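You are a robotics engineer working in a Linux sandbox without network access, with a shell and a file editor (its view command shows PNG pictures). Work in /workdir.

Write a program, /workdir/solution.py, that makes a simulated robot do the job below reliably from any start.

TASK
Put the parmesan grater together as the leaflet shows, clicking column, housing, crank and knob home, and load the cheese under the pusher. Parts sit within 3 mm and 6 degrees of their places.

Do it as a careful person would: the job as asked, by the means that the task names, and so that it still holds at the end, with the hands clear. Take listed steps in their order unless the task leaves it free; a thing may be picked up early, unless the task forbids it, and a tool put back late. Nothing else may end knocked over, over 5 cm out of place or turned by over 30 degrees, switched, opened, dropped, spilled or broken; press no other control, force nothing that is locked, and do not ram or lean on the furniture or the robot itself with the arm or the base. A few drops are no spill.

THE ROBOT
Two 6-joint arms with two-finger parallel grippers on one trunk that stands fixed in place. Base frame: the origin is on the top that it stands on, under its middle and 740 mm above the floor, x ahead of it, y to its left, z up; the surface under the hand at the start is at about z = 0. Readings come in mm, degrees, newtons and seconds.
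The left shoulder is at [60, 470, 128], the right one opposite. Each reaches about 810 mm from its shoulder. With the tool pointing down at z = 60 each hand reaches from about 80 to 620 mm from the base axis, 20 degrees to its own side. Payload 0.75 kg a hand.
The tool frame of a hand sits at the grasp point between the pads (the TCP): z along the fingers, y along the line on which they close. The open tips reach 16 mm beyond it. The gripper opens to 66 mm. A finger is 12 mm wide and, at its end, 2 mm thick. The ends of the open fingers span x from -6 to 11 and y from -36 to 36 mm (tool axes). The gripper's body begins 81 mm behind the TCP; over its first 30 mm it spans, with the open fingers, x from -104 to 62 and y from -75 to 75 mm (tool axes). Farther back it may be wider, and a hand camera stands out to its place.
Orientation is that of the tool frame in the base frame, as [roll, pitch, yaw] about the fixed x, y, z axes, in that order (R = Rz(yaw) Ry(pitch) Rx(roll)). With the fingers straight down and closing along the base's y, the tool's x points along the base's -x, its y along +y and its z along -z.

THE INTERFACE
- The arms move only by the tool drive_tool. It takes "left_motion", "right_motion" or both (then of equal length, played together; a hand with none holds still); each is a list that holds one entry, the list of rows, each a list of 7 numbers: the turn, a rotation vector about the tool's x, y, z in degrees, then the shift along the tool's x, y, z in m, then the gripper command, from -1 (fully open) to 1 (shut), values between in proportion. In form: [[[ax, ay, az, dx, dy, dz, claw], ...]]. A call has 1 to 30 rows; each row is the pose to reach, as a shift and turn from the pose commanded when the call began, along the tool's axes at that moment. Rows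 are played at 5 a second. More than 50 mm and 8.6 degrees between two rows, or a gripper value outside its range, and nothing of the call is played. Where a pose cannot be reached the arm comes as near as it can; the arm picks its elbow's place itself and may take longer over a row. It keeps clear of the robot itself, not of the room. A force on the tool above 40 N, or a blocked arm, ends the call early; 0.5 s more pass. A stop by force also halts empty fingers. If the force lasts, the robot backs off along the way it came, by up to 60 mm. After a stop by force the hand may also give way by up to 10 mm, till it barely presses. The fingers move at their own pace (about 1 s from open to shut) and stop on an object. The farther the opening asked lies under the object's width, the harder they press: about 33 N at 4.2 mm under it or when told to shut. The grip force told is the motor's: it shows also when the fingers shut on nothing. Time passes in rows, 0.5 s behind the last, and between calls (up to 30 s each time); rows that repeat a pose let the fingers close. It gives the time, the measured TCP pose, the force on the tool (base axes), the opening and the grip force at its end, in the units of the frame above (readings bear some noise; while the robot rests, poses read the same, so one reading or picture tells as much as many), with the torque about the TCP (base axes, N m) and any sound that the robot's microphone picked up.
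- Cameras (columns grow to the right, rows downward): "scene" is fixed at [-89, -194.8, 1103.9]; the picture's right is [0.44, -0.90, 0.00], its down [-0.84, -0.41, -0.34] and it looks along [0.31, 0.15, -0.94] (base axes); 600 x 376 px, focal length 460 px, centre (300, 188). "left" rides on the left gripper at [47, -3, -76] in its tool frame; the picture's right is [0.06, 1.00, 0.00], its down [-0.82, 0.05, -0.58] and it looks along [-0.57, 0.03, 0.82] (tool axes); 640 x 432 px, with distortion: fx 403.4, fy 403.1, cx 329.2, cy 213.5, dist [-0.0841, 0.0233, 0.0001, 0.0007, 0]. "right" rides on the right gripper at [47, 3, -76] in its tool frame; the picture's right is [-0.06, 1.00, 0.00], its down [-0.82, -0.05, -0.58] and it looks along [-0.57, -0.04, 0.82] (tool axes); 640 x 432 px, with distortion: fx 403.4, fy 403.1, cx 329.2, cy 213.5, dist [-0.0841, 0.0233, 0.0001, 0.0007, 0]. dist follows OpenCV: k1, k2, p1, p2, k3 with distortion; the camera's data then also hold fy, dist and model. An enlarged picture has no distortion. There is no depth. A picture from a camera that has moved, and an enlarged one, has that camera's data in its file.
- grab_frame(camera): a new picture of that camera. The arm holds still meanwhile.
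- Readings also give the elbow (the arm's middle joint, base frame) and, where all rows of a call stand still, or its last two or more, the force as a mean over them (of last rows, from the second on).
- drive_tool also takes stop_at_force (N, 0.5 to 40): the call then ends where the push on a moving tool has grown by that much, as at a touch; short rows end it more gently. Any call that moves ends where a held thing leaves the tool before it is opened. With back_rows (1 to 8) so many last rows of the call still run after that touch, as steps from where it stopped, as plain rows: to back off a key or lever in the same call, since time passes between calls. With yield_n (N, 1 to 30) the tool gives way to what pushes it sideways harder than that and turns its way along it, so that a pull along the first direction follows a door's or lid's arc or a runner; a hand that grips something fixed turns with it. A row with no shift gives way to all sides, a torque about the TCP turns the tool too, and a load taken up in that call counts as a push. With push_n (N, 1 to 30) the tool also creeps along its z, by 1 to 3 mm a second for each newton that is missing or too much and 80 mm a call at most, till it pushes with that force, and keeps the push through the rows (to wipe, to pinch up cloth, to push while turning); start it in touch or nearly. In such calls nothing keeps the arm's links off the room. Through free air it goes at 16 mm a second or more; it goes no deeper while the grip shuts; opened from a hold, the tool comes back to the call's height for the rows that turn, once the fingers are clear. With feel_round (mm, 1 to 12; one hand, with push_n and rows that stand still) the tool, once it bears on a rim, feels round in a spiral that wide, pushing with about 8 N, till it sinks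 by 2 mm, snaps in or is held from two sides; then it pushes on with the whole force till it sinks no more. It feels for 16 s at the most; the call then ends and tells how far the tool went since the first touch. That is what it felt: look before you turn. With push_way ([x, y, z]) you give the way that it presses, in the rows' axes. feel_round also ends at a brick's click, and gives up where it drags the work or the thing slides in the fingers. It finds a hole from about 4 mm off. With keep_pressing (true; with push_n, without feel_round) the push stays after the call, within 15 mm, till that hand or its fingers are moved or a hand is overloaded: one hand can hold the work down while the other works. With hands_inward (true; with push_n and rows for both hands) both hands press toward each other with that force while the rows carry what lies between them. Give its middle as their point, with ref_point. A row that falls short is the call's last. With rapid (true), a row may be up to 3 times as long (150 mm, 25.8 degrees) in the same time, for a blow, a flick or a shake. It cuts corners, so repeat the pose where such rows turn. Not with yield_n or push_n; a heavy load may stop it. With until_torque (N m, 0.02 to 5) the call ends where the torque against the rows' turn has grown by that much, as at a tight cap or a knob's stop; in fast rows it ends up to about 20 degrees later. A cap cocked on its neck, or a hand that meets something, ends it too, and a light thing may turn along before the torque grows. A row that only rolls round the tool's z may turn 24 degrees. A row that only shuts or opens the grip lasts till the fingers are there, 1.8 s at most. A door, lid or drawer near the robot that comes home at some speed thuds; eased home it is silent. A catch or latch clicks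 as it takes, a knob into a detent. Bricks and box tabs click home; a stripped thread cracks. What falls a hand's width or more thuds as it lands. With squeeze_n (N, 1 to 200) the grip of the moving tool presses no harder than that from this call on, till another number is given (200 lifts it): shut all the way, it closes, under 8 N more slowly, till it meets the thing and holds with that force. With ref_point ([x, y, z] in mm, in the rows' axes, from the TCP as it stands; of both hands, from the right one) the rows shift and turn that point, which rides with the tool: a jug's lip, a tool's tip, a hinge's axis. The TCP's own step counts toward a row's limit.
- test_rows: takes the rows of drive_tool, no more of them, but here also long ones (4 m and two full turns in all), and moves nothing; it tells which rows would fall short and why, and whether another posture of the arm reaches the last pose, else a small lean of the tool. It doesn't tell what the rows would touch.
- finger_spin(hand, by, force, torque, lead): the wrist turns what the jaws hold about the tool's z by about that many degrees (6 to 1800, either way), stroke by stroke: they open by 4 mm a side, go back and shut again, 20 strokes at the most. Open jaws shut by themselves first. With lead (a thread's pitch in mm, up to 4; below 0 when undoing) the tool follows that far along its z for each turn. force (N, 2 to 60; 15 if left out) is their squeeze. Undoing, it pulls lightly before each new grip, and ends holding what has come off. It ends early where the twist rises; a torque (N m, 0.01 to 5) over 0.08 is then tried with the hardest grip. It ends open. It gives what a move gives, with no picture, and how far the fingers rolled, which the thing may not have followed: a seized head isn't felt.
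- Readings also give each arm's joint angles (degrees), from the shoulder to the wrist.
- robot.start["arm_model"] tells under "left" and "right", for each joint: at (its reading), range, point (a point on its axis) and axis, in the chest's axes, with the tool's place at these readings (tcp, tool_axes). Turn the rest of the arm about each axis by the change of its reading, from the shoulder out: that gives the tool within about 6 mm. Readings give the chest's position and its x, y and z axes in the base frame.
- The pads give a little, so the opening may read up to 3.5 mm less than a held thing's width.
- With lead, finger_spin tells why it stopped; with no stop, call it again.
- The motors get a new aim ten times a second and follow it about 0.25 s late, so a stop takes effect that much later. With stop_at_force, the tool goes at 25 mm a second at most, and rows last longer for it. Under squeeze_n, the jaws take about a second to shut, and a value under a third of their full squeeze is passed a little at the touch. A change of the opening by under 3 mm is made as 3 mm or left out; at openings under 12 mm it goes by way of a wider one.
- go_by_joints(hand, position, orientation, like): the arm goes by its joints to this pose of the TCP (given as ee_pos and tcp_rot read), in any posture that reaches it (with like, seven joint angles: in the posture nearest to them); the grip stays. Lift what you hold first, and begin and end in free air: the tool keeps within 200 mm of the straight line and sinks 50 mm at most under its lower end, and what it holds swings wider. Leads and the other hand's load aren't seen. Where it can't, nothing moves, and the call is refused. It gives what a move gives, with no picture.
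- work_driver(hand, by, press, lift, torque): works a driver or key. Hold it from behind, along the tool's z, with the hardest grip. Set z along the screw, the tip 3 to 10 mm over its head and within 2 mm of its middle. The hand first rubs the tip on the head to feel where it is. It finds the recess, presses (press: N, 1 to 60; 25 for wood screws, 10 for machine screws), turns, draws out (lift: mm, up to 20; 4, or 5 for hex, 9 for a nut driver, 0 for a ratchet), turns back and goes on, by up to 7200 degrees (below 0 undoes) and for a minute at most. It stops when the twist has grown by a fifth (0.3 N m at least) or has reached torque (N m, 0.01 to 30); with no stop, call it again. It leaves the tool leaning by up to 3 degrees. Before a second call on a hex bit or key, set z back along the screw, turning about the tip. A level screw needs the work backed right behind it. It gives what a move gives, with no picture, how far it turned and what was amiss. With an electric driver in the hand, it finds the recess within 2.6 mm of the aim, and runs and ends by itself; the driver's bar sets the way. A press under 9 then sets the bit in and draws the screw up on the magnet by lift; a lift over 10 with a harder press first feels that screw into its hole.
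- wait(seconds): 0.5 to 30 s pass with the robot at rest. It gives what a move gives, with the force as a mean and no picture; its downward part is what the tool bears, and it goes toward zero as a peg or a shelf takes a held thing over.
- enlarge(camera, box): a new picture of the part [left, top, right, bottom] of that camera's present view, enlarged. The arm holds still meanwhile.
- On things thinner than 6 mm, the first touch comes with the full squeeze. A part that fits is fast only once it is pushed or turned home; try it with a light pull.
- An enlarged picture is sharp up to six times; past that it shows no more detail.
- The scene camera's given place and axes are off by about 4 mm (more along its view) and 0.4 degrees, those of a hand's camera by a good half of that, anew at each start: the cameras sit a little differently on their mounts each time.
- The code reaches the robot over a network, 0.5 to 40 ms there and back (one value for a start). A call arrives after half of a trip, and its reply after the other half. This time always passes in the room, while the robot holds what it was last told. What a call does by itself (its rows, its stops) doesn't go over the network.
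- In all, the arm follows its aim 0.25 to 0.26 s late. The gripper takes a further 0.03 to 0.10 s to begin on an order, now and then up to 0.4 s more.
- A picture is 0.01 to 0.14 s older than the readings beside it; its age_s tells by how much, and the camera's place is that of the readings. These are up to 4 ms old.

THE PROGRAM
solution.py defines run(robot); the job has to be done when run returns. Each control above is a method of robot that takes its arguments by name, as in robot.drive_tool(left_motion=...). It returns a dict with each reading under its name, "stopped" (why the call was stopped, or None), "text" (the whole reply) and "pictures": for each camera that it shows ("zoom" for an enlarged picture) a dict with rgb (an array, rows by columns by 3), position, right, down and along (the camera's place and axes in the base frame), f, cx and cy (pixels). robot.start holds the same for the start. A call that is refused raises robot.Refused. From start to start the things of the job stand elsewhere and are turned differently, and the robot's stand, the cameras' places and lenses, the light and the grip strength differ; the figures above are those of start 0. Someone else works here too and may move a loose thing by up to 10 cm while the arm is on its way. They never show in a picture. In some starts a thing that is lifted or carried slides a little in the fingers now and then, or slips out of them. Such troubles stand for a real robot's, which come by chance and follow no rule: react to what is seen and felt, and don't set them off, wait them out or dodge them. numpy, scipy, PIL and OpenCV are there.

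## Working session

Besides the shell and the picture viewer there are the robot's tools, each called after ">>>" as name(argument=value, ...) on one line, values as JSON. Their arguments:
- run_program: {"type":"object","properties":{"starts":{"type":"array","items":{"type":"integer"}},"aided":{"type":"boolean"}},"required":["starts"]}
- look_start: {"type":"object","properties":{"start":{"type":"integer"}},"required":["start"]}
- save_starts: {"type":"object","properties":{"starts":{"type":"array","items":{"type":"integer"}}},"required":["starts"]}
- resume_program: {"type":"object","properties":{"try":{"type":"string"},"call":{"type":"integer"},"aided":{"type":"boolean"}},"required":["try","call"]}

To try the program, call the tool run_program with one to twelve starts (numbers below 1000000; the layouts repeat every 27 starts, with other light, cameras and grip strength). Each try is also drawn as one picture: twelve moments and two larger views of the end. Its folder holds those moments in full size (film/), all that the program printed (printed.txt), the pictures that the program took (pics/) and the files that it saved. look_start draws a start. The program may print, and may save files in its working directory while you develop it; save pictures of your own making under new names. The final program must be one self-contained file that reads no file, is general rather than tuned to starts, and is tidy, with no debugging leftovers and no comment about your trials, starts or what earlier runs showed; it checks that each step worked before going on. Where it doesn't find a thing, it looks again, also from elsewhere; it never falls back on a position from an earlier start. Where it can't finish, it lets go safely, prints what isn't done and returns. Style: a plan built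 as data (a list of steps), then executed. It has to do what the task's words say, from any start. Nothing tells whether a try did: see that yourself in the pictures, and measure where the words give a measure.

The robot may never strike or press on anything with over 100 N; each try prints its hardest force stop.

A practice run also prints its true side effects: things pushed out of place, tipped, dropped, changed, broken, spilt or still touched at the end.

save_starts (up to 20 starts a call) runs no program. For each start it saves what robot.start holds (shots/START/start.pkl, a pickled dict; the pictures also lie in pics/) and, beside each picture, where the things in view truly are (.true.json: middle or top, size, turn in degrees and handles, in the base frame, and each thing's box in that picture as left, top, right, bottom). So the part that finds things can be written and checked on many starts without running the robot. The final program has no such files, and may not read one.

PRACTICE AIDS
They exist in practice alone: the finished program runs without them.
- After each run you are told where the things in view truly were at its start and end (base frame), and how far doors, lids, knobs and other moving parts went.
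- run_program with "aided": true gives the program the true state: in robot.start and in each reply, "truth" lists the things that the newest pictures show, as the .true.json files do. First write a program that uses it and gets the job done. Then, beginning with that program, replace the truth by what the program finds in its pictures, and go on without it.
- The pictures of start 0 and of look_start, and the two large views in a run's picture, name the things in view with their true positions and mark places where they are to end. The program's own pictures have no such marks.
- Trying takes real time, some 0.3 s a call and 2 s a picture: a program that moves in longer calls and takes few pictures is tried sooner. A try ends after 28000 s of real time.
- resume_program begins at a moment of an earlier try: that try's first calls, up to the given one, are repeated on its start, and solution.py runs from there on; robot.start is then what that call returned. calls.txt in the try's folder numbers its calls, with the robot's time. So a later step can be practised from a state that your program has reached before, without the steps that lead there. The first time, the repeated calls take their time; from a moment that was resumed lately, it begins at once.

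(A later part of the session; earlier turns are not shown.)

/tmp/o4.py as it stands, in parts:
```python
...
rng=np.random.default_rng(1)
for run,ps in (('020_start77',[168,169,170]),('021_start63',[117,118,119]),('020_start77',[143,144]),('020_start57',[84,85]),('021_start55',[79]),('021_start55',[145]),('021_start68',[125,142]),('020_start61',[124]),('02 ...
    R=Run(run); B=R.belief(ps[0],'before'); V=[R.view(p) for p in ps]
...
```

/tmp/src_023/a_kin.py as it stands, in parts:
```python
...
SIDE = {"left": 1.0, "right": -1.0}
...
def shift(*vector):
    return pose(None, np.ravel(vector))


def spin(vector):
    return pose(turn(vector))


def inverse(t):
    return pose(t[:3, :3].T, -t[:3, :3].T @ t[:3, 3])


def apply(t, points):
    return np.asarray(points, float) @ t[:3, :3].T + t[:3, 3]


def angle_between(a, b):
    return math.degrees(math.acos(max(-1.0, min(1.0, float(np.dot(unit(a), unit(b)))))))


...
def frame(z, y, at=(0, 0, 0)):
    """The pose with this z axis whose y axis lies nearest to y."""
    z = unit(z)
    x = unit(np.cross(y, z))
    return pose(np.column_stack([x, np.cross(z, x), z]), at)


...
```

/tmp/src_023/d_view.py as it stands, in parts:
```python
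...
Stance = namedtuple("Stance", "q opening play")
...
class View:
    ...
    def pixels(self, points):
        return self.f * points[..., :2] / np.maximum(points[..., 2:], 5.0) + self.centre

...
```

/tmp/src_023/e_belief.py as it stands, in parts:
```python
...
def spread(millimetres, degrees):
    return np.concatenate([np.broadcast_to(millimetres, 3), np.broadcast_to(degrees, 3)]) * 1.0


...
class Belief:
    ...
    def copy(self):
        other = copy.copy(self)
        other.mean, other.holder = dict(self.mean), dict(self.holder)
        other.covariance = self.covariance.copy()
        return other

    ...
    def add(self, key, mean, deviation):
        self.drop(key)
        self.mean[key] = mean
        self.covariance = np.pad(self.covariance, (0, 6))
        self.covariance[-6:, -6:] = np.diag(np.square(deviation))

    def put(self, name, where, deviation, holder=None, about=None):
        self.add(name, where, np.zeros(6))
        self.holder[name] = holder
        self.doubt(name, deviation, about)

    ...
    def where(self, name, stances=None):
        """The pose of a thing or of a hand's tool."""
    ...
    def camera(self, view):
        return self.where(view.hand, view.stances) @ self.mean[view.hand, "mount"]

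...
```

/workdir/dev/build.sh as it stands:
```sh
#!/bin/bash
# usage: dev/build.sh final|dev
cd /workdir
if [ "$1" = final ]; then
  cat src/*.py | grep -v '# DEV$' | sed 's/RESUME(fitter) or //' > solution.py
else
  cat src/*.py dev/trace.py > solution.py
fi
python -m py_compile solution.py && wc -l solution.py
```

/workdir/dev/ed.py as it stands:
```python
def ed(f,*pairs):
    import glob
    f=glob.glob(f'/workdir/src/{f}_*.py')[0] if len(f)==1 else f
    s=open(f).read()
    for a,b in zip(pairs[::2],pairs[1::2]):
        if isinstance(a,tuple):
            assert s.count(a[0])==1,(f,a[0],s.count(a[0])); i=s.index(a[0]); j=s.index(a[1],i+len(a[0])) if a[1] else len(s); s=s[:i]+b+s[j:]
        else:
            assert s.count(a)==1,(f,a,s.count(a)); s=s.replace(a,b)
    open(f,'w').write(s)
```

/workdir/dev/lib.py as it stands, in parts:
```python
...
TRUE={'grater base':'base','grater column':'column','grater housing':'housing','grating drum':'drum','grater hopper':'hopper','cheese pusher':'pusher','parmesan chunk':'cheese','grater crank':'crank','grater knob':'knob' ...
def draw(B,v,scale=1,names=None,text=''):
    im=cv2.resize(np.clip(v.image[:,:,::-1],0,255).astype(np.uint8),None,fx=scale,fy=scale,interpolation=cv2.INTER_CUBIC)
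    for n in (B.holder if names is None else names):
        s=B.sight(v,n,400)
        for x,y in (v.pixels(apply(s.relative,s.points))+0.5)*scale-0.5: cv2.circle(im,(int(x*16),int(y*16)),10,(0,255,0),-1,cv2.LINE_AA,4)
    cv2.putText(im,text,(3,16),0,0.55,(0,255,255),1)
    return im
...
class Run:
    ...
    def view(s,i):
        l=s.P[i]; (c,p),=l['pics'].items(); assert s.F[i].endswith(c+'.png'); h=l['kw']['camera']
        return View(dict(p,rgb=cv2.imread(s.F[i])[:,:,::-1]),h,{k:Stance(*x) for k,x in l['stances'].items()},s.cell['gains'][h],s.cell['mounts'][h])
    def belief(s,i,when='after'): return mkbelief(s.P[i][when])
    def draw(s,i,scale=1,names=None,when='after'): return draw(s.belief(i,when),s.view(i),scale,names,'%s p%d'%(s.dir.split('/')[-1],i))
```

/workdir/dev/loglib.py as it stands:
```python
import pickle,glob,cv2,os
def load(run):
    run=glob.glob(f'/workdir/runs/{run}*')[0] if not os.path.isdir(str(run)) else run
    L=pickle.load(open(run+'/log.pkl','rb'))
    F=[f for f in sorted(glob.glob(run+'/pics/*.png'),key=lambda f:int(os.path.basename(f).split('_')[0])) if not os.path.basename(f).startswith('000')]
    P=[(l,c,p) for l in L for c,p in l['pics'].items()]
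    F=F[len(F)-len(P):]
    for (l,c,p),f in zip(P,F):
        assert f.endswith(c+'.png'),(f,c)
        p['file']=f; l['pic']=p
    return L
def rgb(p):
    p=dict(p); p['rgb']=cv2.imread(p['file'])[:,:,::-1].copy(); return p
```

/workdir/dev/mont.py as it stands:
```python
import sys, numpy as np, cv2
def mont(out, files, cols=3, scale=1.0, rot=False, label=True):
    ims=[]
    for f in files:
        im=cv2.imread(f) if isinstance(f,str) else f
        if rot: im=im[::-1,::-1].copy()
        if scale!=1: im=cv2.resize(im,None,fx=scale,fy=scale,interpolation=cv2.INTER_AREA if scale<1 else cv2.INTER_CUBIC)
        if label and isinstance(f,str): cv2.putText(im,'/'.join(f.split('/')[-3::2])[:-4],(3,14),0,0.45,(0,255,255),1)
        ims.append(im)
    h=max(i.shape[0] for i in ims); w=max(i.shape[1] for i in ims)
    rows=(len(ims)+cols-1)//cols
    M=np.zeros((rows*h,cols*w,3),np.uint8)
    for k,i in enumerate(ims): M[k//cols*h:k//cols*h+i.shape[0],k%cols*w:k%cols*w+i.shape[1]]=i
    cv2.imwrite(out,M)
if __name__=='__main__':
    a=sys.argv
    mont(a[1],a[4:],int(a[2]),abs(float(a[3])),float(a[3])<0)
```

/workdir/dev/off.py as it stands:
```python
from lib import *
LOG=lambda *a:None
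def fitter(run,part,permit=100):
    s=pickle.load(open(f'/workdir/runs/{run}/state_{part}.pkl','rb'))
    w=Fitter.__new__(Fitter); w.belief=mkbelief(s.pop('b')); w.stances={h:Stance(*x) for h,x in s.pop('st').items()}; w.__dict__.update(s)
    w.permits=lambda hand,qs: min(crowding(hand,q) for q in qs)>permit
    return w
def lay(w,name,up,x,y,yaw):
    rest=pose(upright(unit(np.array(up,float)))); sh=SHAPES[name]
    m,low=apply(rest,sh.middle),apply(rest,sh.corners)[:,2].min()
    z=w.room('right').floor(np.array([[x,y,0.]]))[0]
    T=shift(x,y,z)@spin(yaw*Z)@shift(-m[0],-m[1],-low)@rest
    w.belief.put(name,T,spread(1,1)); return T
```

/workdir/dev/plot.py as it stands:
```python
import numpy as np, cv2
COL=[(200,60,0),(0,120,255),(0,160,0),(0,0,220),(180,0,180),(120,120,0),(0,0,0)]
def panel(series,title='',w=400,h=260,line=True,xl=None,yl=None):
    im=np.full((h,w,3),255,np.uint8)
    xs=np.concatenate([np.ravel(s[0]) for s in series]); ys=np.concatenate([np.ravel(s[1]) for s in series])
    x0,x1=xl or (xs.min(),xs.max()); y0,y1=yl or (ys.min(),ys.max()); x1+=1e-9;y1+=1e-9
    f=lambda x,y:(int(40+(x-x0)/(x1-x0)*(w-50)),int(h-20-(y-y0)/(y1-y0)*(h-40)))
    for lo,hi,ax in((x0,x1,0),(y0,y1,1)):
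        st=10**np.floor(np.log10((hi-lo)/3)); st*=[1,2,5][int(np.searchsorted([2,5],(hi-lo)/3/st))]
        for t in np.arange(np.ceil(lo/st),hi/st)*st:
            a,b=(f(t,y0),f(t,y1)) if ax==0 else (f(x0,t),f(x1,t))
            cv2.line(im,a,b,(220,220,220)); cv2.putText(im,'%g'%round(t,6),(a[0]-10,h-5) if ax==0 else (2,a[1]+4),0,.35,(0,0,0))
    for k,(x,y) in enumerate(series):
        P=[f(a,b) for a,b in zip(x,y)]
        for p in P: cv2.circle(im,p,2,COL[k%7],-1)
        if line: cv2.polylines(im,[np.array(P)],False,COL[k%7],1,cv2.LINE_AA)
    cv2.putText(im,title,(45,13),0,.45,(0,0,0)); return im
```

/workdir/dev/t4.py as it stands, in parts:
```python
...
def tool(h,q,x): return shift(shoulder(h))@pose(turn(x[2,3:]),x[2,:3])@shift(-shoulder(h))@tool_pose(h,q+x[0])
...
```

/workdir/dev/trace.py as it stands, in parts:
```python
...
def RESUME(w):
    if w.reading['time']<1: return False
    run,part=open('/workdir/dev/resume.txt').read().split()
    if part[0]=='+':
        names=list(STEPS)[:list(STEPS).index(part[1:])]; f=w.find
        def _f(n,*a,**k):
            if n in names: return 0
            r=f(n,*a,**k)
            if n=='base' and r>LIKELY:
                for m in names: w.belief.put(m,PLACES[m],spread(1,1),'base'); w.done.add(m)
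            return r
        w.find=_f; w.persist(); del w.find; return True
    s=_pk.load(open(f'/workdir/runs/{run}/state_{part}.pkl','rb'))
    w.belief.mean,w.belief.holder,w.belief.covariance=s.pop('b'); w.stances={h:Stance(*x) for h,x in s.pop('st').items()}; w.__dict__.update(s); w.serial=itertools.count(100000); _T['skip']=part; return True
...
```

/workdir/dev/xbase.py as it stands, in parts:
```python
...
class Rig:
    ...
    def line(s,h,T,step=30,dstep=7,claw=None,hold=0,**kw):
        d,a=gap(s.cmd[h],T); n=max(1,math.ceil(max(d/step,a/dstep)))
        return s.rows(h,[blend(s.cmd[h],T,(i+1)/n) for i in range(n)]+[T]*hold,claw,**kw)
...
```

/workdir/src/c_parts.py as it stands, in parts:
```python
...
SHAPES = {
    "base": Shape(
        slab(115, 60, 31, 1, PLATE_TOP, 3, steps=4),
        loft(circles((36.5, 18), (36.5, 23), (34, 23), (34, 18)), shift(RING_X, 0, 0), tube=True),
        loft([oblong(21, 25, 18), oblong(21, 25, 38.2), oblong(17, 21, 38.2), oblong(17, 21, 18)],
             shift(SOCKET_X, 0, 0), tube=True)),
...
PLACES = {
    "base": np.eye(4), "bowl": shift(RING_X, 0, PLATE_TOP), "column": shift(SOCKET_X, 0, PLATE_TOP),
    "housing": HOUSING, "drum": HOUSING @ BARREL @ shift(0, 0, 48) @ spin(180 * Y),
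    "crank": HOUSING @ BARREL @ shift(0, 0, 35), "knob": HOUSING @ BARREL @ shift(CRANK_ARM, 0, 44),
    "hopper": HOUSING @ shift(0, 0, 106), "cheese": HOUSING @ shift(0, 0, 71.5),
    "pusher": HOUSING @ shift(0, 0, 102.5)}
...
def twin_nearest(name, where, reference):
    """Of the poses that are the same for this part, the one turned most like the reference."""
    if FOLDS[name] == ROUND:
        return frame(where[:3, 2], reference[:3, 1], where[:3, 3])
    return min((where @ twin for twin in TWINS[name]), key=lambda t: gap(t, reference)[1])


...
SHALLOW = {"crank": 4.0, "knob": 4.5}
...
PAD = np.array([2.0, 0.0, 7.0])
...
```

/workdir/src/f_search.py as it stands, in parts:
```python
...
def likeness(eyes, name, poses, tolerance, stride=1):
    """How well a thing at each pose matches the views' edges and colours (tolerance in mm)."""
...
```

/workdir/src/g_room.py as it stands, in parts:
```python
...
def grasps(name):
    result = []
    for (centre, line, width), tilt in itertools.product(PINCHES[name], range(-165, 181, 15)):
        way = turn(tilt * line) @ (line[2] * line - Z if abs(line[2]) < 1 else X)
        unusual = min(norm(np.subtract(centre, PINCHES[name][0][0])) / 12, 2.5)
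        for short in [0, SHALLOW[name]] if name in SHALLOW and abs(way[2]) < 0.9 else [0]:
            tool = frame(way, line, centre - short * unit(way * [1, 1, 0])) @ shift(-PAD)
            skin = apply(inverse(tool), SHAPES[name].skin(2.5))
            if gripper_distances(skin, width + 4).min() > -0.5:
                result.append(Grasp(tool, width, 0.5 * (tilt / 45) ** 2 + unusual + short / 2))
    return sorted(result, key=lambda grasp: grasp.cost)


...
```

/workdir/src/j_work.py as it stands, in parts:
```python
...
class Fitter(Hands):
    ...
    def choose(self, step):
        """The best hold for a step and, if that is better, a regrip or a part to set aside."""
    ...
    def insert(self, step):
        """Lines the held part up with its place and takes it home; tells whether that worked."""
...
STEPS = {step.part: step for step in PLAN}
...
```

View /workdir/pics/m.png

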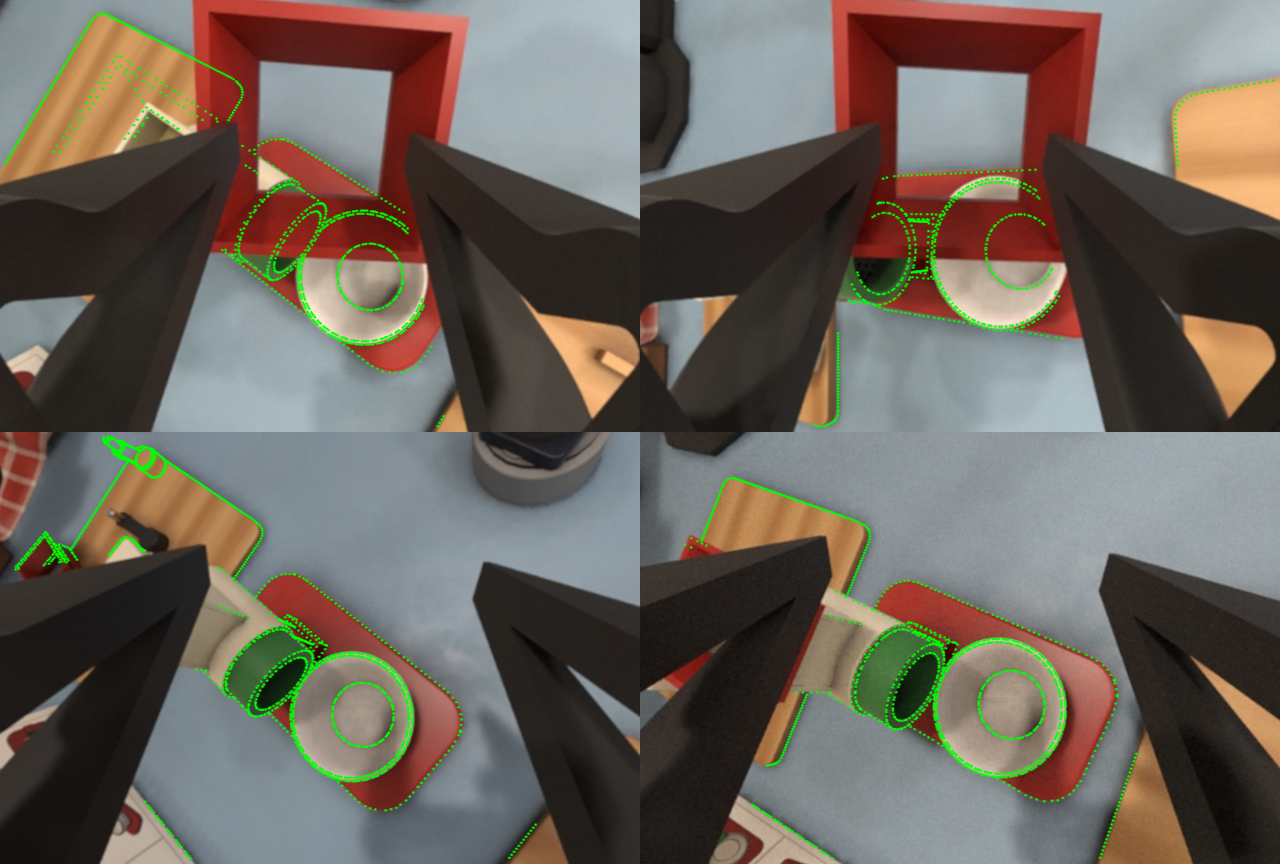

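```bash
cd /workdir && cat > /tmp/e.py <<'E'
import sys; sys.path.insert(0,'/workdir/dev')
from ed import ed
ed('f','''            likeness(eyes, rider, poses @ np.float32(belief.mean[rider]), *options)
            for rider in riders) / 2
''','''            likeness(eyes, rider, poses @ np.float32(belief.mean[rider]), *options).clip(0)
            for rider in riders)
''')
E
python /tmp/e.py; sed -i "s/('020_start77',\[168,169,170\]),//; s/('020_start77',\[143,144\]),//" /tmp/o4.py; timeout 550 python /tmp/o4.py | sed 's/moved.*\]\] //'
```

```text
021_start63 3 4 true [5, 5, 3] 0.48 [7.7 0.2] 2
020_start57 2 4 true [5, 5] 0.5 [2.6 0.5] 1
021_start55 1 4 true [3] 0.45 [2.1 0.4] 0
021_start55 1 7 true [5] 0.4 [1.8 0.3] 1
021_start68 2 7 true [5, 3] 0.55 [4.8 0.4] 1
020_start61 1 6 true [3] 0.4 [5.2 0.4] 1
020_start62 1 6 true [5] 0.43 [2.2 0.1] 1
020_start59 1 5 true [5] 0.39 [3.5 0.1] 0
019_start31 2 2 true [3, 3] 0.54 [4.1 0.1] 1
019_start43 3 8 true [4, 3, 5] 0.59 [1.4 0. ] 2
019_start51 1 0 true [1] 0.57 [1.  0.1] 0
```

```bash
cd /workdir && python - <<'E'
import sys; sys.path.insert(0,'/workdir/dev')
from ed import ed
ed('/workdir/dev/trace.py',("""        def _f(n,*a,**k):""","""        w.find=_f;"""),"""        w.belief.put('base',shift(271,95,0)@spin(-87*Z),spread([10,10,.1],[.03,.03,3]))
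        for m in names: w.belief.put(m,PLACES[m],spread(1,1),'base'); w.done.add(m)
        def _f(n,*a,**k): return 0 if n in names else f(n,*a,**k)
""")
E
dev/build.sh dev
```

```text
2622 solution.py
```

>>> resume_program(try="024_start130", call=305, aided=true)

```text
start 130: the program ran to its end; ended at 1389 s after 548 calls; force stops 0; side effects: none; picture: runs/027_start130/film.png
truly, at the start (base frame, mm): grater base middle [271.0, 95.0, 19.0], turned -87.0 degrees; cheese bowl middle [311.0, 315.0, 35.0], turned -99.0 degrees; grating drum middle [211.0, 345.0, 46.0], turned -75.0 degrees; grater hopper middle [365.0, -244.0, 28.0], turned -15.0 degrees; parmesan chunk middle [407.0, 415.0, 28.0], turned 32.0 degrees; cheese pusher middle [242.0, -109.0, 45.0], turned 66.0 degrees; grater column middle [185.0, -239.0, 53.0], turned -105.0 degrees; grater housing middle [433.0, -112.0, 71.0], turned 63.0 degrees; grater crank middle [173.0, -300.0, 23.0], turned 166.0 degrees; grater knob middle [319.0, -109.0, 29.0], turned -47.0 degrees; small parts board middle [303.0, 343.0, 13.0], turned -94.0 degrees; wide parts board middle [317.0, -197.0, 12.0], turned -89.0 degrees; leaflet middle [590.0, 73.0, 133.0], turned -89.0 degrees; roasting pan middle [550.0, 475.0, 12.0], turned -90.0 degrees
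truly, at the end (base frame, mm): grater base middle [272.0, 94.0, 19.0], turned -87.0 degrees; cheese bowl middle [272.0, 138.0, 41.0], turned 59.0 degrees; grating drum middle [274.0, 56.0, 132.0], turned 2.0 degrees; grater hopper middle [275.0, 52.0, 206.0], turned -87.0 degrees; cheese pusher middle [273.0, 52.0, 219.0], turned 3.0 degrees; grater column middle [274.0, 52.0, 59.0], turned 93.0 degrees; grater housing middle [274.0, 52.0, 143.0], turned -87.0 degrees; grater crank middle [277.0, 4.0, 103.0], turned -2.0 degrees; grater knob middle [278.0, -8.0, 70.0], turned 3.0 degrees; small parts board middle [303.0, 343.0, 13.0], turned -94.0 degrees; red napkin middle [297.0, -518.0, 20.0], its own corners [[263.0, -462.0, 1.0], [216.0, -531.0, 3.0], [271.0, -599.0, 16.0], [409.0, -434.0, 24.0]], 24% lying open; wide parts board middle [317.0, -197.0, 12.0], turned -89.0 degrees; roasting pan middle [550.0, 475.0, 12.0], turned -90.0 degrees; orange t-shirt middle [282.0, 636.0, 32.0], its own corners (two of the hem, then the upper outer ends) [[361.0, 640.0, 1.0], [289.0, 632.0, 1.0], [233.0, 734.0, 1.0], [337.0, 559.0, 1.0]], the middle of its top edge [198.0, 659.0, 5.0], 20% lying open; table caddy middle [547.0, -513.0, 13.0], turned -90.0 degrees; leaflet middle [590.0, 73.0, 133.0], turned -89.0 degrees
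cheese: the cheese does not go in
cheese: the cheese does not sit in its place
The grater is put together and loaded.
```

```bash
cd /workdir; grep -E "STEP|hold|regrip|grip |MISHAP|inserted|vote|fit " runs/027_start130/trace.txt | cut -c1-170; grep -A200 "STEP cheese" runs/027_start130/trace.txt | grep -E "feed|HELD|settle|inserted|grip " | head -70 | cut -c1-150
```

```text
52 p22 573s STEP crank
68 p24 611s hold crank None inf  None
68 p24 611s regrip crank right 30.57 [ 166. -257.   13.] up [ 0. -1. -0.]
75 p27 625s grip crank right opening 7.8 8.3 [ 32. -17. 153.  19.  44.  75.]
95 p30 652s hold crank None inf  None
95 p30 652s regrip crank right 16.35 [ 157. -255.    8.] up [ 0.   -0.64  0.77]
103 p33 675s grip crank right opening 24.8 26 [  68.  -10.  145.   -2.   46. -158.]
127 p38 720s hold crank right 3.14 [-0.67 -0.21 -0.71] None
135 p41 732s grip crank right opening 24.3 26 [  46.   19.  122.   23.   82. -160.]
137 p42 734s fit crank 1.71 pad [ 0.42 -0.39 13.1 ] z [ 0.71  0.   -0.7 ] y [0. 1. 0.]
151 p47 767s grip drum left opening 52.6 53 [ 47.  -2. 121.  52.  38. -82.]
172 p50 790s inserted crank [ 0.79 -0.4   0.55] 0.38 True
180 p52 799s STEP knob
186 p54 816s hold knob right 6.0 [-0.63  0.32 -0.71] None
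194 p57 838s grip knob right opening 22.8 24 [36. 38. 82. 42. 87. 53.]
196 p58 840s fit knob 4.49 pad [-0.66  0.08 22.41] z [-0.61  0.36 -0.71] y [0.51 0.86 0.  ]
209 p63 864s grip drum left opening 52.2 53 [ 48.  -1. 121.  51.  37. -80.]
231 p66 888s inserted knob [ 1.28 -0.5   0.17] -0.56 True
240 p68 898s STEP hopper
246 p70 912s hold hopper right 2.13 [-0.48  0.13 -0.87] None
253 p73 920s grip hopper right opening 56.6 60 [25. 28. 92. 22. 85. 36.]
255 p74 921s fit hopper 0.48 pad [-0.23 -0.6  27.27] z [ 0.    0.49 -0.87] y [1. 0. 0.]
275 p79 945s inserted hopper [ 0.5  -0.14  0.26] -0.35 False
280 p81 949s STEP cheese
286 p83 964s hold cheese left 3.21 [-0.17 -0.12 -0.98] None
294 p86 986s grip cheese left opening 30.4 31 [  5.  15. 106.   7.  70.  29.]
296 p87 987s fit cheese 1.54 pad [-0.16 -0.23 -1.37] z [ 0.28 -0.    0.96] y [0. 1. 0.]
317 p92 1015s inserted cheese [ 0.51 45.74  0.4 ] 1.55 False
324 p94 1020s fit cheese 1.62 pad [ 1.54 -0.1  -0.75] z [ 0.1  -0.01  0.99] y [-0.    1.    0.01]
348 p99 1056s inserted cheese [ 1.35 45.23  0.64] 0.77 False
354 p101 1061s fit cheese 1.95 pad [0.26 0.1  0.68] z [ 0.18 -0.02  0.98] y [-0.    1.    0.02]
371 p106 1085s inserted cheese [ 0.24 46.08  0.43] 1.9 False
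378 p108 1090s MISHAP the cheese does not go in fit assemble>fit
401 p110 1131s vote funnel 0.0
403 p111 1136s vote cheese -1.0
403 p111 1136s vote hopper 0.63
407 p113 1145s hold cheese left 3.25 [-0.21 -0.13 -0.97] None
415 p116 1165s grip cheese left opening 30.4 31 [  5.  16. 105.   7.  72.  30.]
417 p117 1167s fit cheese 1.26 pad [-0.03 18.4  15.68] z [ 0.   -0.96  0.28] y [-1. -0.  0.]
433 p122 1191s inserted cheese [ 3.03 42.9   0.55] -1.52 False
441 p124 1202s vote funnel 0.47
443 p125 1206s MISHAP the cheese does not sit in its place verify assemble>verify
450 p127 1223s vote funnel 0.28
458 p131 1240s hold cheese left 4.02 [ 0.13 -0.   -0.99] None
469 p134 1260s grip cheese left opening 30.4 31 [65. 22. 59. -6. 99. 63.]
471 p135 1262s fit cheese 1.65 pad [-2.21  0.04 31.9 ] z [ 0.3  -0.   -0.96] y [ 0. -1.  0.]
488 p140 1284s inserted cheese [ 1.11 40.43  0.3 ] -1.86 False
496 p142 1299s vote funnel 0.0
498 p143 1305s vote cheese 1.0
498 p143 1305s vote hopper 0.67
498 p143 1305s STEP pusher
503 p145 1318s hold pusher left 1.53 [ 0.46 -0.2  -0.86] None
516 p148 1339s grip pusher left opening 40.8 42 [  80.   43.   58.  -28.   66. -119.]
518 p149 1341s fit pusher 0.45 pad [-2.5   0.01 59.11] z [-0.5  -0.   -0.86] y [ 0.  1. -0.]
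540 p154 1376s inserted pusher [0.71 2.3  0.21] -0.54 False
289 p84 980s settle left [-0.29  0.8  -0.84  0.09  0.01 -0.23] lag [-0.08 -0.04  0.02  0.03  0.06  0.04]
291 p85 981s settle left [-0.57 -0.74 -0.24 -0.2  -0.52  0.2 ] lag [-0.08 -0.06  0.03  0.06 -0.11 -0.07]
293 p86 982s settle left [ 0.18 -0.27 -0.72 -0.22 -0.19  0.16] lag [ 0.01 -0.09  0.   -0.14 -0.05  0.03]
294 p86 986s grip cheese left opening 30.4 31 [  5.  15. 106.   7.  70.  29.]
296 p87 987s track p87 left cheese True HELD [0.9  0.85 0.8 ] slip [-0.11  0.23 -0.  ] [ 0.01 -1.43 -0.06] [ 3.71  2.37 -1.05]
300 p88 1001s track p88 left cheese True HELD [0.71 0.59 0.56] slip [-0.12 -0.46 -0.01] [ 0.05 -0.11 -0.13] [-3.94  1.14 -2.4 ]
302 p89 1003s settle left [-0.99  0.27  0.41  0.02  0.07  0.16] lag [ 0.   -0.05  0.04 -0.04  0.07  0.05]
303 p90 1003s track p90 left cheese True HELD [0.7 0.8 0.6] slip [ 0.09  0.18 -1.32] [-0.92  5.91 -0.34] [-2.99 -0.54 -0.9 ]
307 p92 1006s track p92 left cheese True HELD [0.8  0.76 0.71] slip [-0.73  0.01  0.31] [0.28 1.44 0.12] [-3.77 -0.67 -0.65]
313 p92 1012s settle left [ 0.63 -0.02  0.93  0.27  0.    0.3 ] lag [-0.07 -0.08  0.04  0.02  0.   -0.03]
314 p92 1012s feed left 4.73 F 0.0 [-0.4  -0.04 -0.18  0.17] []
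315 p92 1013s feed left 1.62 F 0.0 [-0.38 -0.29 -0.17  0.18] []
316 p92 1014s feed left 1.55 F 0.0 [-0.31 -0.34 -0.24  0.36] []
317 p92 1015s feed left 4.73 F 0.0 [-0.53 -0.12 -0.08  0.38] []
317 p92 1015s inserted cheese [ 0.51 45.74  0.4 ] 1.55 False
318 p93 1015s track p93 left cheese True HELD [0.73 0.67 0.61] slip [-0.52  0.06 -0.3 ] [0.29 4.42 0.17] [-2.42 -0.55 -0.97]
319 p93 1016s feed left 12.22 F 0.0 [-0.32 -0.43  0.27  0.42] []
320 p93 1017s feed left 6.28 F 0.0 [ 0.9  -0.41  0.19  0.21] []
321 p93 1018s feed left 2.64 F 0.0 [ 0.57  0.11  0.18 -0.  ] []
322 p93 1019s feed left 1.77 F 0.0 [-0.18 -0.37  0.07  0.2 ] []
324 p94 1020s track p94 left cheese True HELD [0.81 0.75 0.71] slip [-0.19 -0.04  0.65] [ 0.   -1.06 -0.16] [-3.51  0.37 -1.31]
329 p95 1039s track p95 left cheese True HELD [0.84 0.78 0.73] slip [ 0.13 -0.04 -0.39] [-0.09 -0.32  0.12] [-1.22  2.52 -0.6 ]
331 p96 1041s settle left [-1.49 -0.41  1.35 -0.43 -0.51 -0.34] lag [-0.   -0.27  0.34 -0.03 -0.24 -0.3 ]
332 p97 1041s track p97 left cheese True HELD [0.83 0.79 0.74] slip [-0.   -0.02  0.12] [-0.5   0.18  0.14] [-1.79  1.2  -0.34]
336 p99 1043s track p99 left cheese True HELD [0.66 0.75 0.68] slip [ 1.03 -0.   -0.54] [-0.13 -4.07 -0.23] [-2.27  1.45  0.45]
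342 p99 1050s settle left [-1.42  0.16  0.82  0.21  0.    0.23] lag [-0.04  0.15 -0.5  -0.28  0.21 -0.13]
343 p99 1051s feed left 4.31 F 0.0 [ 0.47 -1.01 -0.19 -0.  ] []
344 p99 1052s feed left 2.33 F 0.0 [-0.2  -1.04 -0.29  0.14] []
345 p99 1053s feed left 2.3 F 0.0 [-0.59 -1.14 -0.44  0.41] []
346 p99 1054s feed left 1.19 F 3.0 [-1.24 -0.67 -0.42  0.38] [-0.53  2.59  7.87]
347 p99 1055s feed left 0.77 F 3.0 [-1.4  -0.92 -0.35  0.3 ] [-1.55  2.16  6.97]
348 p99 1056s feed left 4.21 F 0.0 [-0.94 -1.04 -0.43  0.48] []
348 p99 1056s inserted cheese [ 1.35 45.23  0.64] 0.77 False
349 p100 1056s track p100 left cheese True HELD [0.79 0.77 0.57] slip [ 0.19 -0.14 -0.03] [ 0.11 -6.01  0.12] [-2.11  2.45 -1.46]
350 p100 1057s feed left 11.48 F 0.0 [-0.44  1.17 -0.29 -0.02] []
351 p100 1058s feed left 7.35 F 0.0 [0.44 0.43 0.1  0.33] []
352 p100 1059s feed left 0.32 F 0.0 [ 0.67  0.51 -0.01  0.18] []
354 p101 1061s track p101 left cheese True HELD [0.75 0.76 0.7 ] slip [-0.11  0.01 -0.19] [-0.77  6.18 -0.19] [-2.34  1.29 -1.09]
358 p102 1074s track p102 left cheese True HELD [0.73 0.72 0.66] slip [-0.58  0.1   0.18] [0.47 1.28 0.03] [-4.03 -0.17 -1.11]
360 p103 1076s settle left [ 0.6   0.55 -0.37 -0.09  0.06  0.08] lag [-0.04  0.14 -0.22  0.08  0.18 -0.02]
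361 p104 1076s track p104 left cheese True HELD [0.81 0.77 0.72] slip [-0.1   0.08 -0.38] [ 0.27  0.35 -0.03] [-4.79  0.42 -1.11]
364 p106 1078s track p106 left cheese True HELD [0.77 0.73 0.67] slip [-0.13  0.01 -0.01] [ 0.07  0.88 -0.06] [-4.29  1.46 -1.18]
368 p106 1082s settle left [-0.28  0.47  1.43  0.24 -0.13 -0.01] lag [ 0.03  0.14 -0.37 -0.31  0.3  -0.12]
369 p106 1083s feed left 1.86 F 0.0 [ 0.26 -0.2   0.06 -0.34] []
370 p106 1084s feed left 1.9 F 0.0 [ 0.27 -0.15 -0.26  0.39] []
371 p106 1085s feed left 5.08 F 0.0 [ 0.19  0.08 -0.38  0.21] []
371 p106 1085s inserted cheese [ 0.24 46.08  0.43] 1.9 False
372 p107 1085s track p107 left cheese True HELD [0.72 0.62 0.58] slip [-0.14  0.02 -0.3 ] [0.18 2.43 0.04] [-2.91  1.08 -0.48]
373 p107 1086s feed left 9.98 F 0.0 [-1.04  0.54 -0.14 -0.07] []
374 p107 1087s feed left 4.79 F 0.0 [-0.61  0.47 -0.13 -0.  ] []
375 p107 1088s feed left 1.51 F 0.0 [ 0.68 -0.13 -0.03  0.12] []
376 p107 1088s feed left -1.54 F 0.0 [ 0.18  0.01 -0.09 -0.15] []
378 p108 1090s track p108 left cheese True HELD [0.82 0.76 0.71] slip [-0.24 -0.08  0.85] [-0.17 -1.26 -0.13] [-3.76  1.4  -1.76]
383 p108 1103s feed left 22.43 F 0.0 [ 0.08 -0.97  0.14 -0.01] []
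384 p108 1104s feed left 17.4 F 0.0 [ 0.33  0.75 -0.12 -0.06] []
385 p108 1105s feed left 13.38 F 0.0 [-0.11  0.64 -0.04 -0.21] []
386 p108 1106s feed left 8.87 F 0.0 [-0.12 -0.41 -0.05 -0.24] []
387 p108 1107s feed left 4.32 F 0.0 [ 0.56 -0.04  0.13  0.24] []
388 p108 1108s feed left 2.44 F 0.0 [-0.37  0.56  0.27  0.39] []
389 p108 1109s feed left 2.02 F 0.0 [-0.13  0.66  0.32  0.23] []
390 p108 1110s feed left 1.53 F 3.0 [-0.16  0.65  0.25  0.39] [ 1.44  0.55 10.19]
410 p114 1160s settle left [-0.82 -0.39 -1.7   0.05 -0.2  -0.01] lag [-0.   -0.02 -0.13 -0.05  0.11  0.04]
412 p115 1161s settle left [-0.82  0.3  -0.06  0.03  0.17  0.03] lag [-0.08  0.06 -0.22  0.02  0.26 -0.12]
414 p116 1162s settle left [-0.54  0.18  1.39 -0.29 -0.25  0.06] lag [ 0.    0.12 -0.17 -0.23  0.07  0.02]
415 p116 1165s grip cheese left opening 30.4 31 [  5.  16. 105.   7.  72.  30.]
417 p117 1167s track p117 left cheese True HELD [0.9  0.84 0.79] slip [-0.25 -0.03 -0.15] [-0.   -1.59  0.3 ] [ 3.41  2.65 -1.33]
421 p118 1180s track p118 left cheese True HELD [0.75] slip [-0.03 -0.49  0.11] [ 0.23 -0.24 -0.12] [-3.92  0.15 -1.67]
423 p119 1182s settle left [-0.47  0.54  0.17 -0.34 -0.17  0.19] lag [ 0.   -0.02 -0.02 -0.17  0.06  0.11]
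424 p120 1182s track p120 left cheese True HELD [0.76 0.79 0.75] slip [-0.16  0.3  -1.36] [-0.72  5.25 -0.29] [-3.33 -0.19 -0.48]
428 p122 1185s track p122 left cheese True HELD [0.78 0.74 0.69] slip [-0.47  0.05  0.23] [0.33 0.9  0.22] [-4.16  0.13 -0.36]
```

```bash
cd /workdir && rm -f pics/m.png; cat > /tmp/o5.py <<'E'
import sys; sys.path.insert(0,'/workdir/dev')
from lib import *
ims=[]; R=Run(sys.argv[1])
for p in map(int,sys.argv[2:]):
    v=R.view(p); B=R.belief(p); c=v.pixels(apply(inverse(B.camera(v)),apply(B.where('cheese',v.stances),[0,0,15.]))); im=R.draw(p,2,['cheese'])
    x,y=(2*c).astype(int); im=cv2.copyMakeBorder(im,250,250,250,250,0)[y+30:y+470,x+40:x+460].copy(); cv2.putText(im,'p%d'%p,(3,16),0,.55,(0,255,255),1); ims.append(im)
while len(ims)%3: ims.append(ims[0]*0)
cv2.imwrite('pics/m.png',np.vstack([np.hstack(ims[i:i+3]) for i in range(0,len(ims),3)]))
E
timeout 550 python /tmp/o5.py 027_start130 87 88 89 90 91 93
```

```text
(no output)
```

View /workdir/pics/m.png

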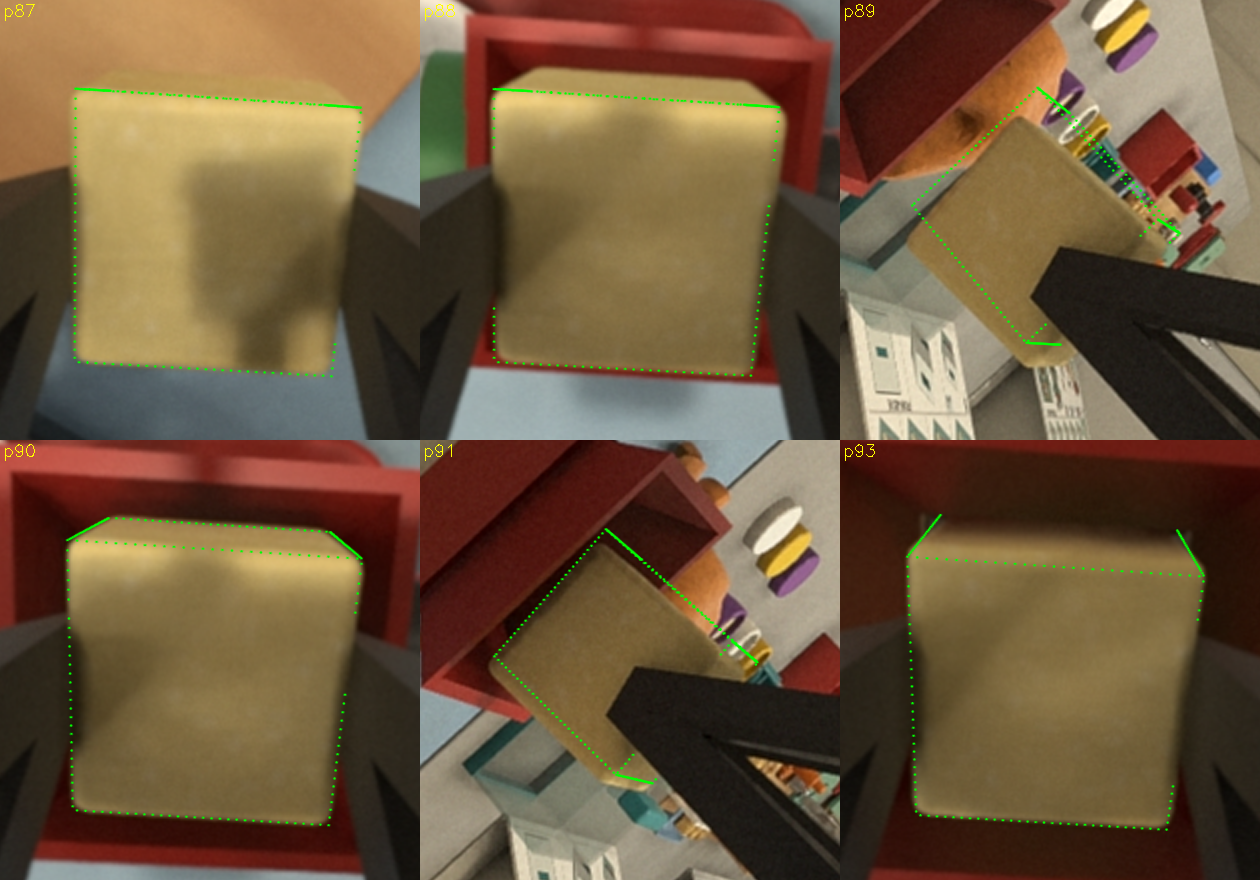

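```bash
cd /workdir && cat > dev/ch4.py <<'E'
from lib import *
for r in sorted(sum((glob.glob('/workdir/runs/'+g) for g in sys.argv[1:]),[])):
    if not os.path.exists(r+'/log.pkl'): continue
    R=Run(r); T={}; line=[]
    for i,l in enumerate(R.P):
        now={TRUE.get(t['name']):t for t in l['r'].get('truth',[])}; T.update(now)
        if 'after' not in l: continue
        B=R.belief(i); h=B.holder.get('cheese')
        if h not in SIDE or 'insert' not in l['stack'] or 'cheese' not in now or 'hopper' not in T:
            if 'seen_loaded' in l['stack'] and line: print(r[-12:],' '.join(line)); line=[]
            continue
        st={k:Stance(*x) for k,x in l['stances'].items()}; tool=B.where(h,st); C=B.where('cheese',st); H=B.where('housing')
        F=frame(-Z,tool[:3,1])[:3,:3]; c=apply(C,SHAPES['cheese'].middle); top=apply(H,[0,0,122.])
        bel=F.T@(c-top); tru=F.T@(np.array(now['cheese']['centre'])-T['hopper']['centre'])
        ax=twin_nearest('cheese',B.mean['cheese'],np.eye(4))[:3,2]
        hgt=-tru[2]+35
        if hgt>75 or l['kw']['camera']!=h: continue
        line.append('%s[p%d h%.0f t%+.0f e%+.1f,%+.1f%s]'%('' if 'watch' in l['stack'] else '*',i,hgt,math.degrees(math.asin(ax[0])),*(tru-bel)[:2],'' if 'watch' in l['stack'] else ' T%+.1f,%+.1f dz%+.1f'%(*tru[:2],(bel-tru)[2])))
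        if 'watch' not in l['stack']: print(r[-12:],h[0],' '.join(line)); line=[]
print(now)
E
timeout 500 python dev/ch4.py '019*' '020*' '021*' '027*' | cut -c1-200
```

```text
/019_start31 l [p182 h65 t-29 e+0.6,+0.4] [p184 h58 t-29 e+0.7,-0.0] *[p185 h41 t-28 e-0.7,+0.7 T+1.0,-1.0 dz+0.9]
/019_start36 l [p134 h61 t-44 e+0.0,-0.0] [p136 h54 t-44 e-0.2,-0.1] *[p137 h41 t+42 e-0.4,-0.3 T+0.9,-0.4 dz+1.0]
/019_start38 l [p129 h63 t-12 e+1.1,-0.9] [p131 h57 t-12 e+0.7,-0.7] *[p132 h42 t-18 e+1.9,-0.4 T-1.0,-1.0 dz+1.2]
/019_start43 l [p134 h64 t-30 e-0.4,-0.1] [p136 h57 t-30 e-0.3,+0.1] *[p137 h38 t-29 e-0.6,+0.1 T-0.9,+1.1 dz-0.1]
/019_start47 l [p133 h63 t-32 e+1.1,+0.5] [p135 h55 t-31 e+0.4,+0.9] *[p136 h42 t-32 e+1.2,+0.9 T+0.9,+1.1 dz-0.1]
/019_start51 l [p185 h64 t-44 e-0.7,-0.1] [p187 h57 t-44 e-0.9,-0.4] *[p188 h42 t-40 e-1.4,-0.8 T-0.0,+1.0 dz+2.3]
/019_start54 l [p133 h65 t-45 e-0.0,+0.1] [p135 h58 t-44 e-0.3,+0.1] *[p136 h40 t-27 e-4.8,+0.4 T-2.1,+2.9 dz+2.7]
/019_start54 l [p149 h62 t-44 e-0.1,+0.5] [p151 h57 t-44 e-0.7,+0.1] *[p152 h41 t-39 e-1.6,+0.2 T-1.1,+1.9 dz+2.0]
/019_start56 l [p135 h62 t+44 e+0.4,+0.4] [p137 h61 t+44 e+0.5,+0.3] *[p138 h46 t-39 e-2.0,+0.7 T+1.0,+2.0 dz+3.8]
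/020_start57 l [p139 h62 t-29 e-1.4,-0.3] [p141 h56 t-29 e-0.6,-0.3] *[p142 h42 t-31 e-1.3,-0.2 T-0.9,+2.0 dz-0.5]
/020_start59 l [p136 h61 t+30 e+1.0,+0.3] [p138 h57 t+26 e+0.5,+0.0] *[p139 h37 t+27 e+0.5,+0.9 T+1.2,-0.7 dz+0.9]
/020_start61 l [p146 h64 t-28 e+0.1,+0.8] [p148 h56 t-30 e+1.0,+0.3] *[p149 h43 t-30 e+1.1,+0.6 T-0.1,+2.0 dz+1.3]
/020_start62 l [p140 h68 t+44 e-0.7,-0.8] [p142 h57 t+44 e-0.0,-1.1] *[p143 h44 t-40 e-1.9,-0.8 T+1.3,+1.8 dz+2.3]
/020_start66 l [p129 h63 t+45 e-0.3,+0.1] [p131 h56 t-44 e-0.6,-0.1] *[p132 h43 t-45 e-0.1,+0.5 T-0.1,-2.0 dz+1.1]
/020_start67 l [p148 h61 t-31 e-0.7,+0.5] [p150 h55 t-31 e-0.1,+0.8] *[p151 h41 t-30 e-0.2,+0.3 T+0.0,+0.0 dz+0.2]
/020_start69 l [p139 h61 t-15 e+1.4,+1.0] [p141 h57 t-17 e+0.9,+0.6] *[p142 h42 t-15 e+0.6,+1.2 T+1.2,-0.8 dz+1.2]
/020_start72 l [p148 h67 t+44 e+0.1,-0.3] [p150 h57 t+44 e-0.1,-0.7] *[p151 h42 t+45 e-0.4,-0.8 T+0.2,+1.0 dz+1.5]
/020_start77 l [p137 h61 t-29 e+0.9,+0.8] [p139 h56 t-29 e+1.1,+1.1] *[p140 h40 t-29 e+0.7,+0.7 T-0.8,+2.1 dz-0.3]
/021_start55 l [p156 h63 t-29 e-1.1,+0.4] [p158 h57 t-28 e-1.2,+0.1] *[p159 h42 t-30 e-0.8,+0.2 T-0.9,+1.1 dz+0.1]
/021_start58 l [p142 h64 t-30 e-0.3,+0.3] [p144 h60 t-30 e+0.3,+1.1] *[p145 h42 t-29 e+0.0,-0.6 T-1.0,+0.0 dz+0.7]
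/021_start59 l [p128 h63 t+30 e-0.0,+0.6] [p130 h58 t+30 e-1.6,+0.8] *[p131 h43 t+26 e-1.7,+1.0 T-1.0,-0.2 dz+0.8]
/021_start60 l [p134 h64 t-30 e+0.2,+0.1] [p136 h56 t-30 e+0.0,+1.1] *[p137 h43 t-29 e+0.2,+0.9 T+1.0,+0.1 dz+0.2]
/021_start63 l [p179 h66 t-44 e-0.8,-0.4] [p181 h58 t-44 e-1.2,-0.3] *[p182 h43 t-39 e-2.8,+1.2 T-0.6,+1.3 dz+1.5]
/021_start64 l [p138 h63 t-13 e+0.3,+0.1] [p140 h56 t-14 e+0.6,+1.1] *[p141 h45 t-19 e+1.1,+0.8 T+0.3,+1.0 dz+1.2]
/021_start68 l [p136 h68 t+2 e+0.3,-0.2] [p138 h58 t+2 e+0.4,-0.2] *[p139 h44 t+8 e-0.3,+0.9 T-0.4,+2.2 dz+1.8]
/021_start68 l [p154 h63 t+18 e+0.9,+0.1] [p156 h57 t+18 e+0.5,+0.3] *[p157 h42 t+19 e-0.5,+1.0 T+0.3,+1.0 dz+1.1]
/021_start70 l [p135 h63 t-31 e+0.5,-0.0] [p137 h57 t-30 e+0.5,+0.0] *[p138 h41 t-31 e+0.8,+0.1 T+1.9,-1.1 dz+0.5]
/021_start77 l [p147 h65 t+43 e+0.6,+1.2] [p149 h59 t+43 e+0.3,+1.1] *[p150 h43 t+43 e-0.2,+1.0 T+1.0,-0.1 dz+0.9]
027_start130 l [p90 h66 t-11 e+0.0,-0.3] [p92 h53 t-9 e+0.9,+0.0] *[p93 h47 t-5 e-1.2,-0.4 T+2.0,+0.1 dz+0.9]
027_start130 l [p97 h63 t-6 e+0.3,+0.1] [p99 h57 t-10 e+0.4,-0.3] *[p100 h47 t-16 e+0.2,+0.1 T+1.1,-2.0 dz+1.5]
027_start130 l [p104 h66 t-9 e+1.1,-0.2] [p106 h58 t-8 e-0.1,+0.8] *[p107 h47 t-5 e-0.5,+0.3 T+2.0,+0.1 dz+0.9]
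027_start130 l [p120 h66 t-12 e-0.1,-0.8] [p122 h59 t-11 e+0.7,-0.6] *[p123 h45 t-7 e+1.1,-0.3 T+1.0,+1.0 dz+1.0]
027_start130 l [p138 h63 t-20 e-0.3,+1.0] [p140 h57 t-19 e+0.5,+0.8] *[p141 h40 t-19 e+0.4,+1.1 T+2.0,-0.9 dz-0.6]
{'base': {'name': 'grater base', 'centre': [272.0, 94.0, 19.0], 'size': [230.0, 120.0, 38.0], 'yaw': -87.0, 'tilt': 0, 'foot_top_z': [0.0, 38.0]}, 'bowl': {'name': 'cheese bowl', 'centre': [272.0, 138
```

```bash
cd /workdir && cat > /tmp/e.py <<'E'
import sys; sys.path.insert(0,'/workdir/dev')
from ed import ed
ed('g','''        for short in [0, SHALLOW''','''        if name == "cheese" and tilt != 30:
            unusual += 1.3  # only at that tilt does the hand's camera look straight down the chute
        for short in [0, SHALLOW''')
E
python /tmp/e.py; printf 'bowl 0.15\ncolumn 0.25\nhousing 0.25\ndrum 0.25\ncrank 0.8\nknob 0.7\nhopper 0.3\ncheese 0.2\npusher 0.3\n' > dev/drops.txt; dev/build.sh dev; cat > /tmp/o6.py <<'E'
import sys; sys.path.insert(0,'/workdir/dev')
from falls import *
for f in sorted(glob.glob('/workdir/runs/02[17]*/state_pusher.pkl')):
    run=f.split('/')[-2]; out=[]
    for name in ('cheese','crank','knob'):
        w=fitter(run,name)
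        if name not in w.belief.holder: continue
        t=time.time(); h,p,o=w.choose(STEPS[name]); h=p.hold if p else h
        out.append('%s %.1f %s t%.0f %s %s %.0fs'%(name,h.cost,p and round(p.cost,1),angle_between(h.tool[:3,2],-Z) if h.hand else 0,apply(inverse(w.where(name))@h.tool,PAD).round() if h.hand else '',o,time.time()-t))
    print(run[-3:],' | '.join(out),flush=True)
E
timeout 400 python /tmp/o6.py
```

```text
2624 solution.py
t55 cheese 3.8 None t30 [-17.  -0.  15.] None 8s | crank 3.5 None t31 [ 0. -0. 15.] None 2s | knob 5.1 None t28 [-4.  2. 24.] None 4s
t58 cheese 3.6 None t30 [-18.   0.  16.] None 8s | crank 5.0 None t15 [-0. -0. 14.] None 2s | knob inf None t0  pusher 11s
t59 cheese 5.5 None t30 [-17.   0.  16.] None 7s | crank 2.8 None t0 [ 0.  0. 15.] None 2s | knob 2.0 None t29 [ 0. -0. 24.] None 5s
t60 cheese 4.2 None t30 [17.  0. 15.] None 7s | crank 4.5 None t45 [-0. -0. 15.] None 2s | knob 4.9 None t44 [ 0.  0. 24.] None 4s
t63 cheese 6.0 None t40 [ 0.  0. 33.] None 8s | crank 2.7 8.1 t21 [ 4.  0. 15.] None 5s | knob 2.8 None t30 [ 0. -0. 24.] None 4s
t64 cheese 3.5 None t30 [ 0.  0. 33.] None 7s | crank 8.6 None t56 [ 0. -0. 14.] None 7s | knob inf None t0  pusher 13s
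t68 cheese 3.6 None t30 [ 0. -0. -2.] None 7s | crank 4.4 None t24 [-0. -0. 15.] None 1s | knob 2.9 None t15 [-0. -0. 24.] None 3s
t70 cheese 3.8 None t7 [ 0.  0. 33.] None 7s | crank 4.7 None t0 [ 0. -0. 14.] None 2s | knob 2.4 None t45 [ 0. -0. 24.] None 4s
t77 cheese 4.4 None t30 [ 0. 18. 15.] None 7s | crank 3.6 None t15 [ 0.  0. 15.] None 2s | knob 2.7 None t60 [-0. -0. 24.] None 3s
130 cheese 3.6 None t29 [ 0.  0. 33.] None 8s | crank 3.4 31.7 t11 [29. -4.  4.] None 6s | knob 5.8 None t45 [ 0.  0. 24.] None 3s
```

```bash
cd /workdir && grep "hold knob" runs/021_start{55,58,64}/trace.txt | cut -c1-120; sed -i 's| + unusual + short / 2))| + unusual + short))|' src/g_room.py && dev/build.sh dev
```

```text
runs/021_start55/trace.txt:355 p111 591s hold knob right 7.81 [ 0.04  0.07 -1.  ] None
runs/021_start58/trace.txt:313 p92 506s hold knob None inf  pusher
runs/021_start58/trace.txt:342 p100 554s hold knob None inf  None
runs/021_start58/trace.txt:371 p106 596s hold knob right 2.55 [ 0.07 -0.33 -0.94] None
runs/021_start64/trace.txt:307 p94 479s hold knob None inf  pusher
runs/021_start64/trace.txt:340 p102 538s hold knob right 2.62 [ 0.43 -0.75 -0.5 ] None
2624 solution.py
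```

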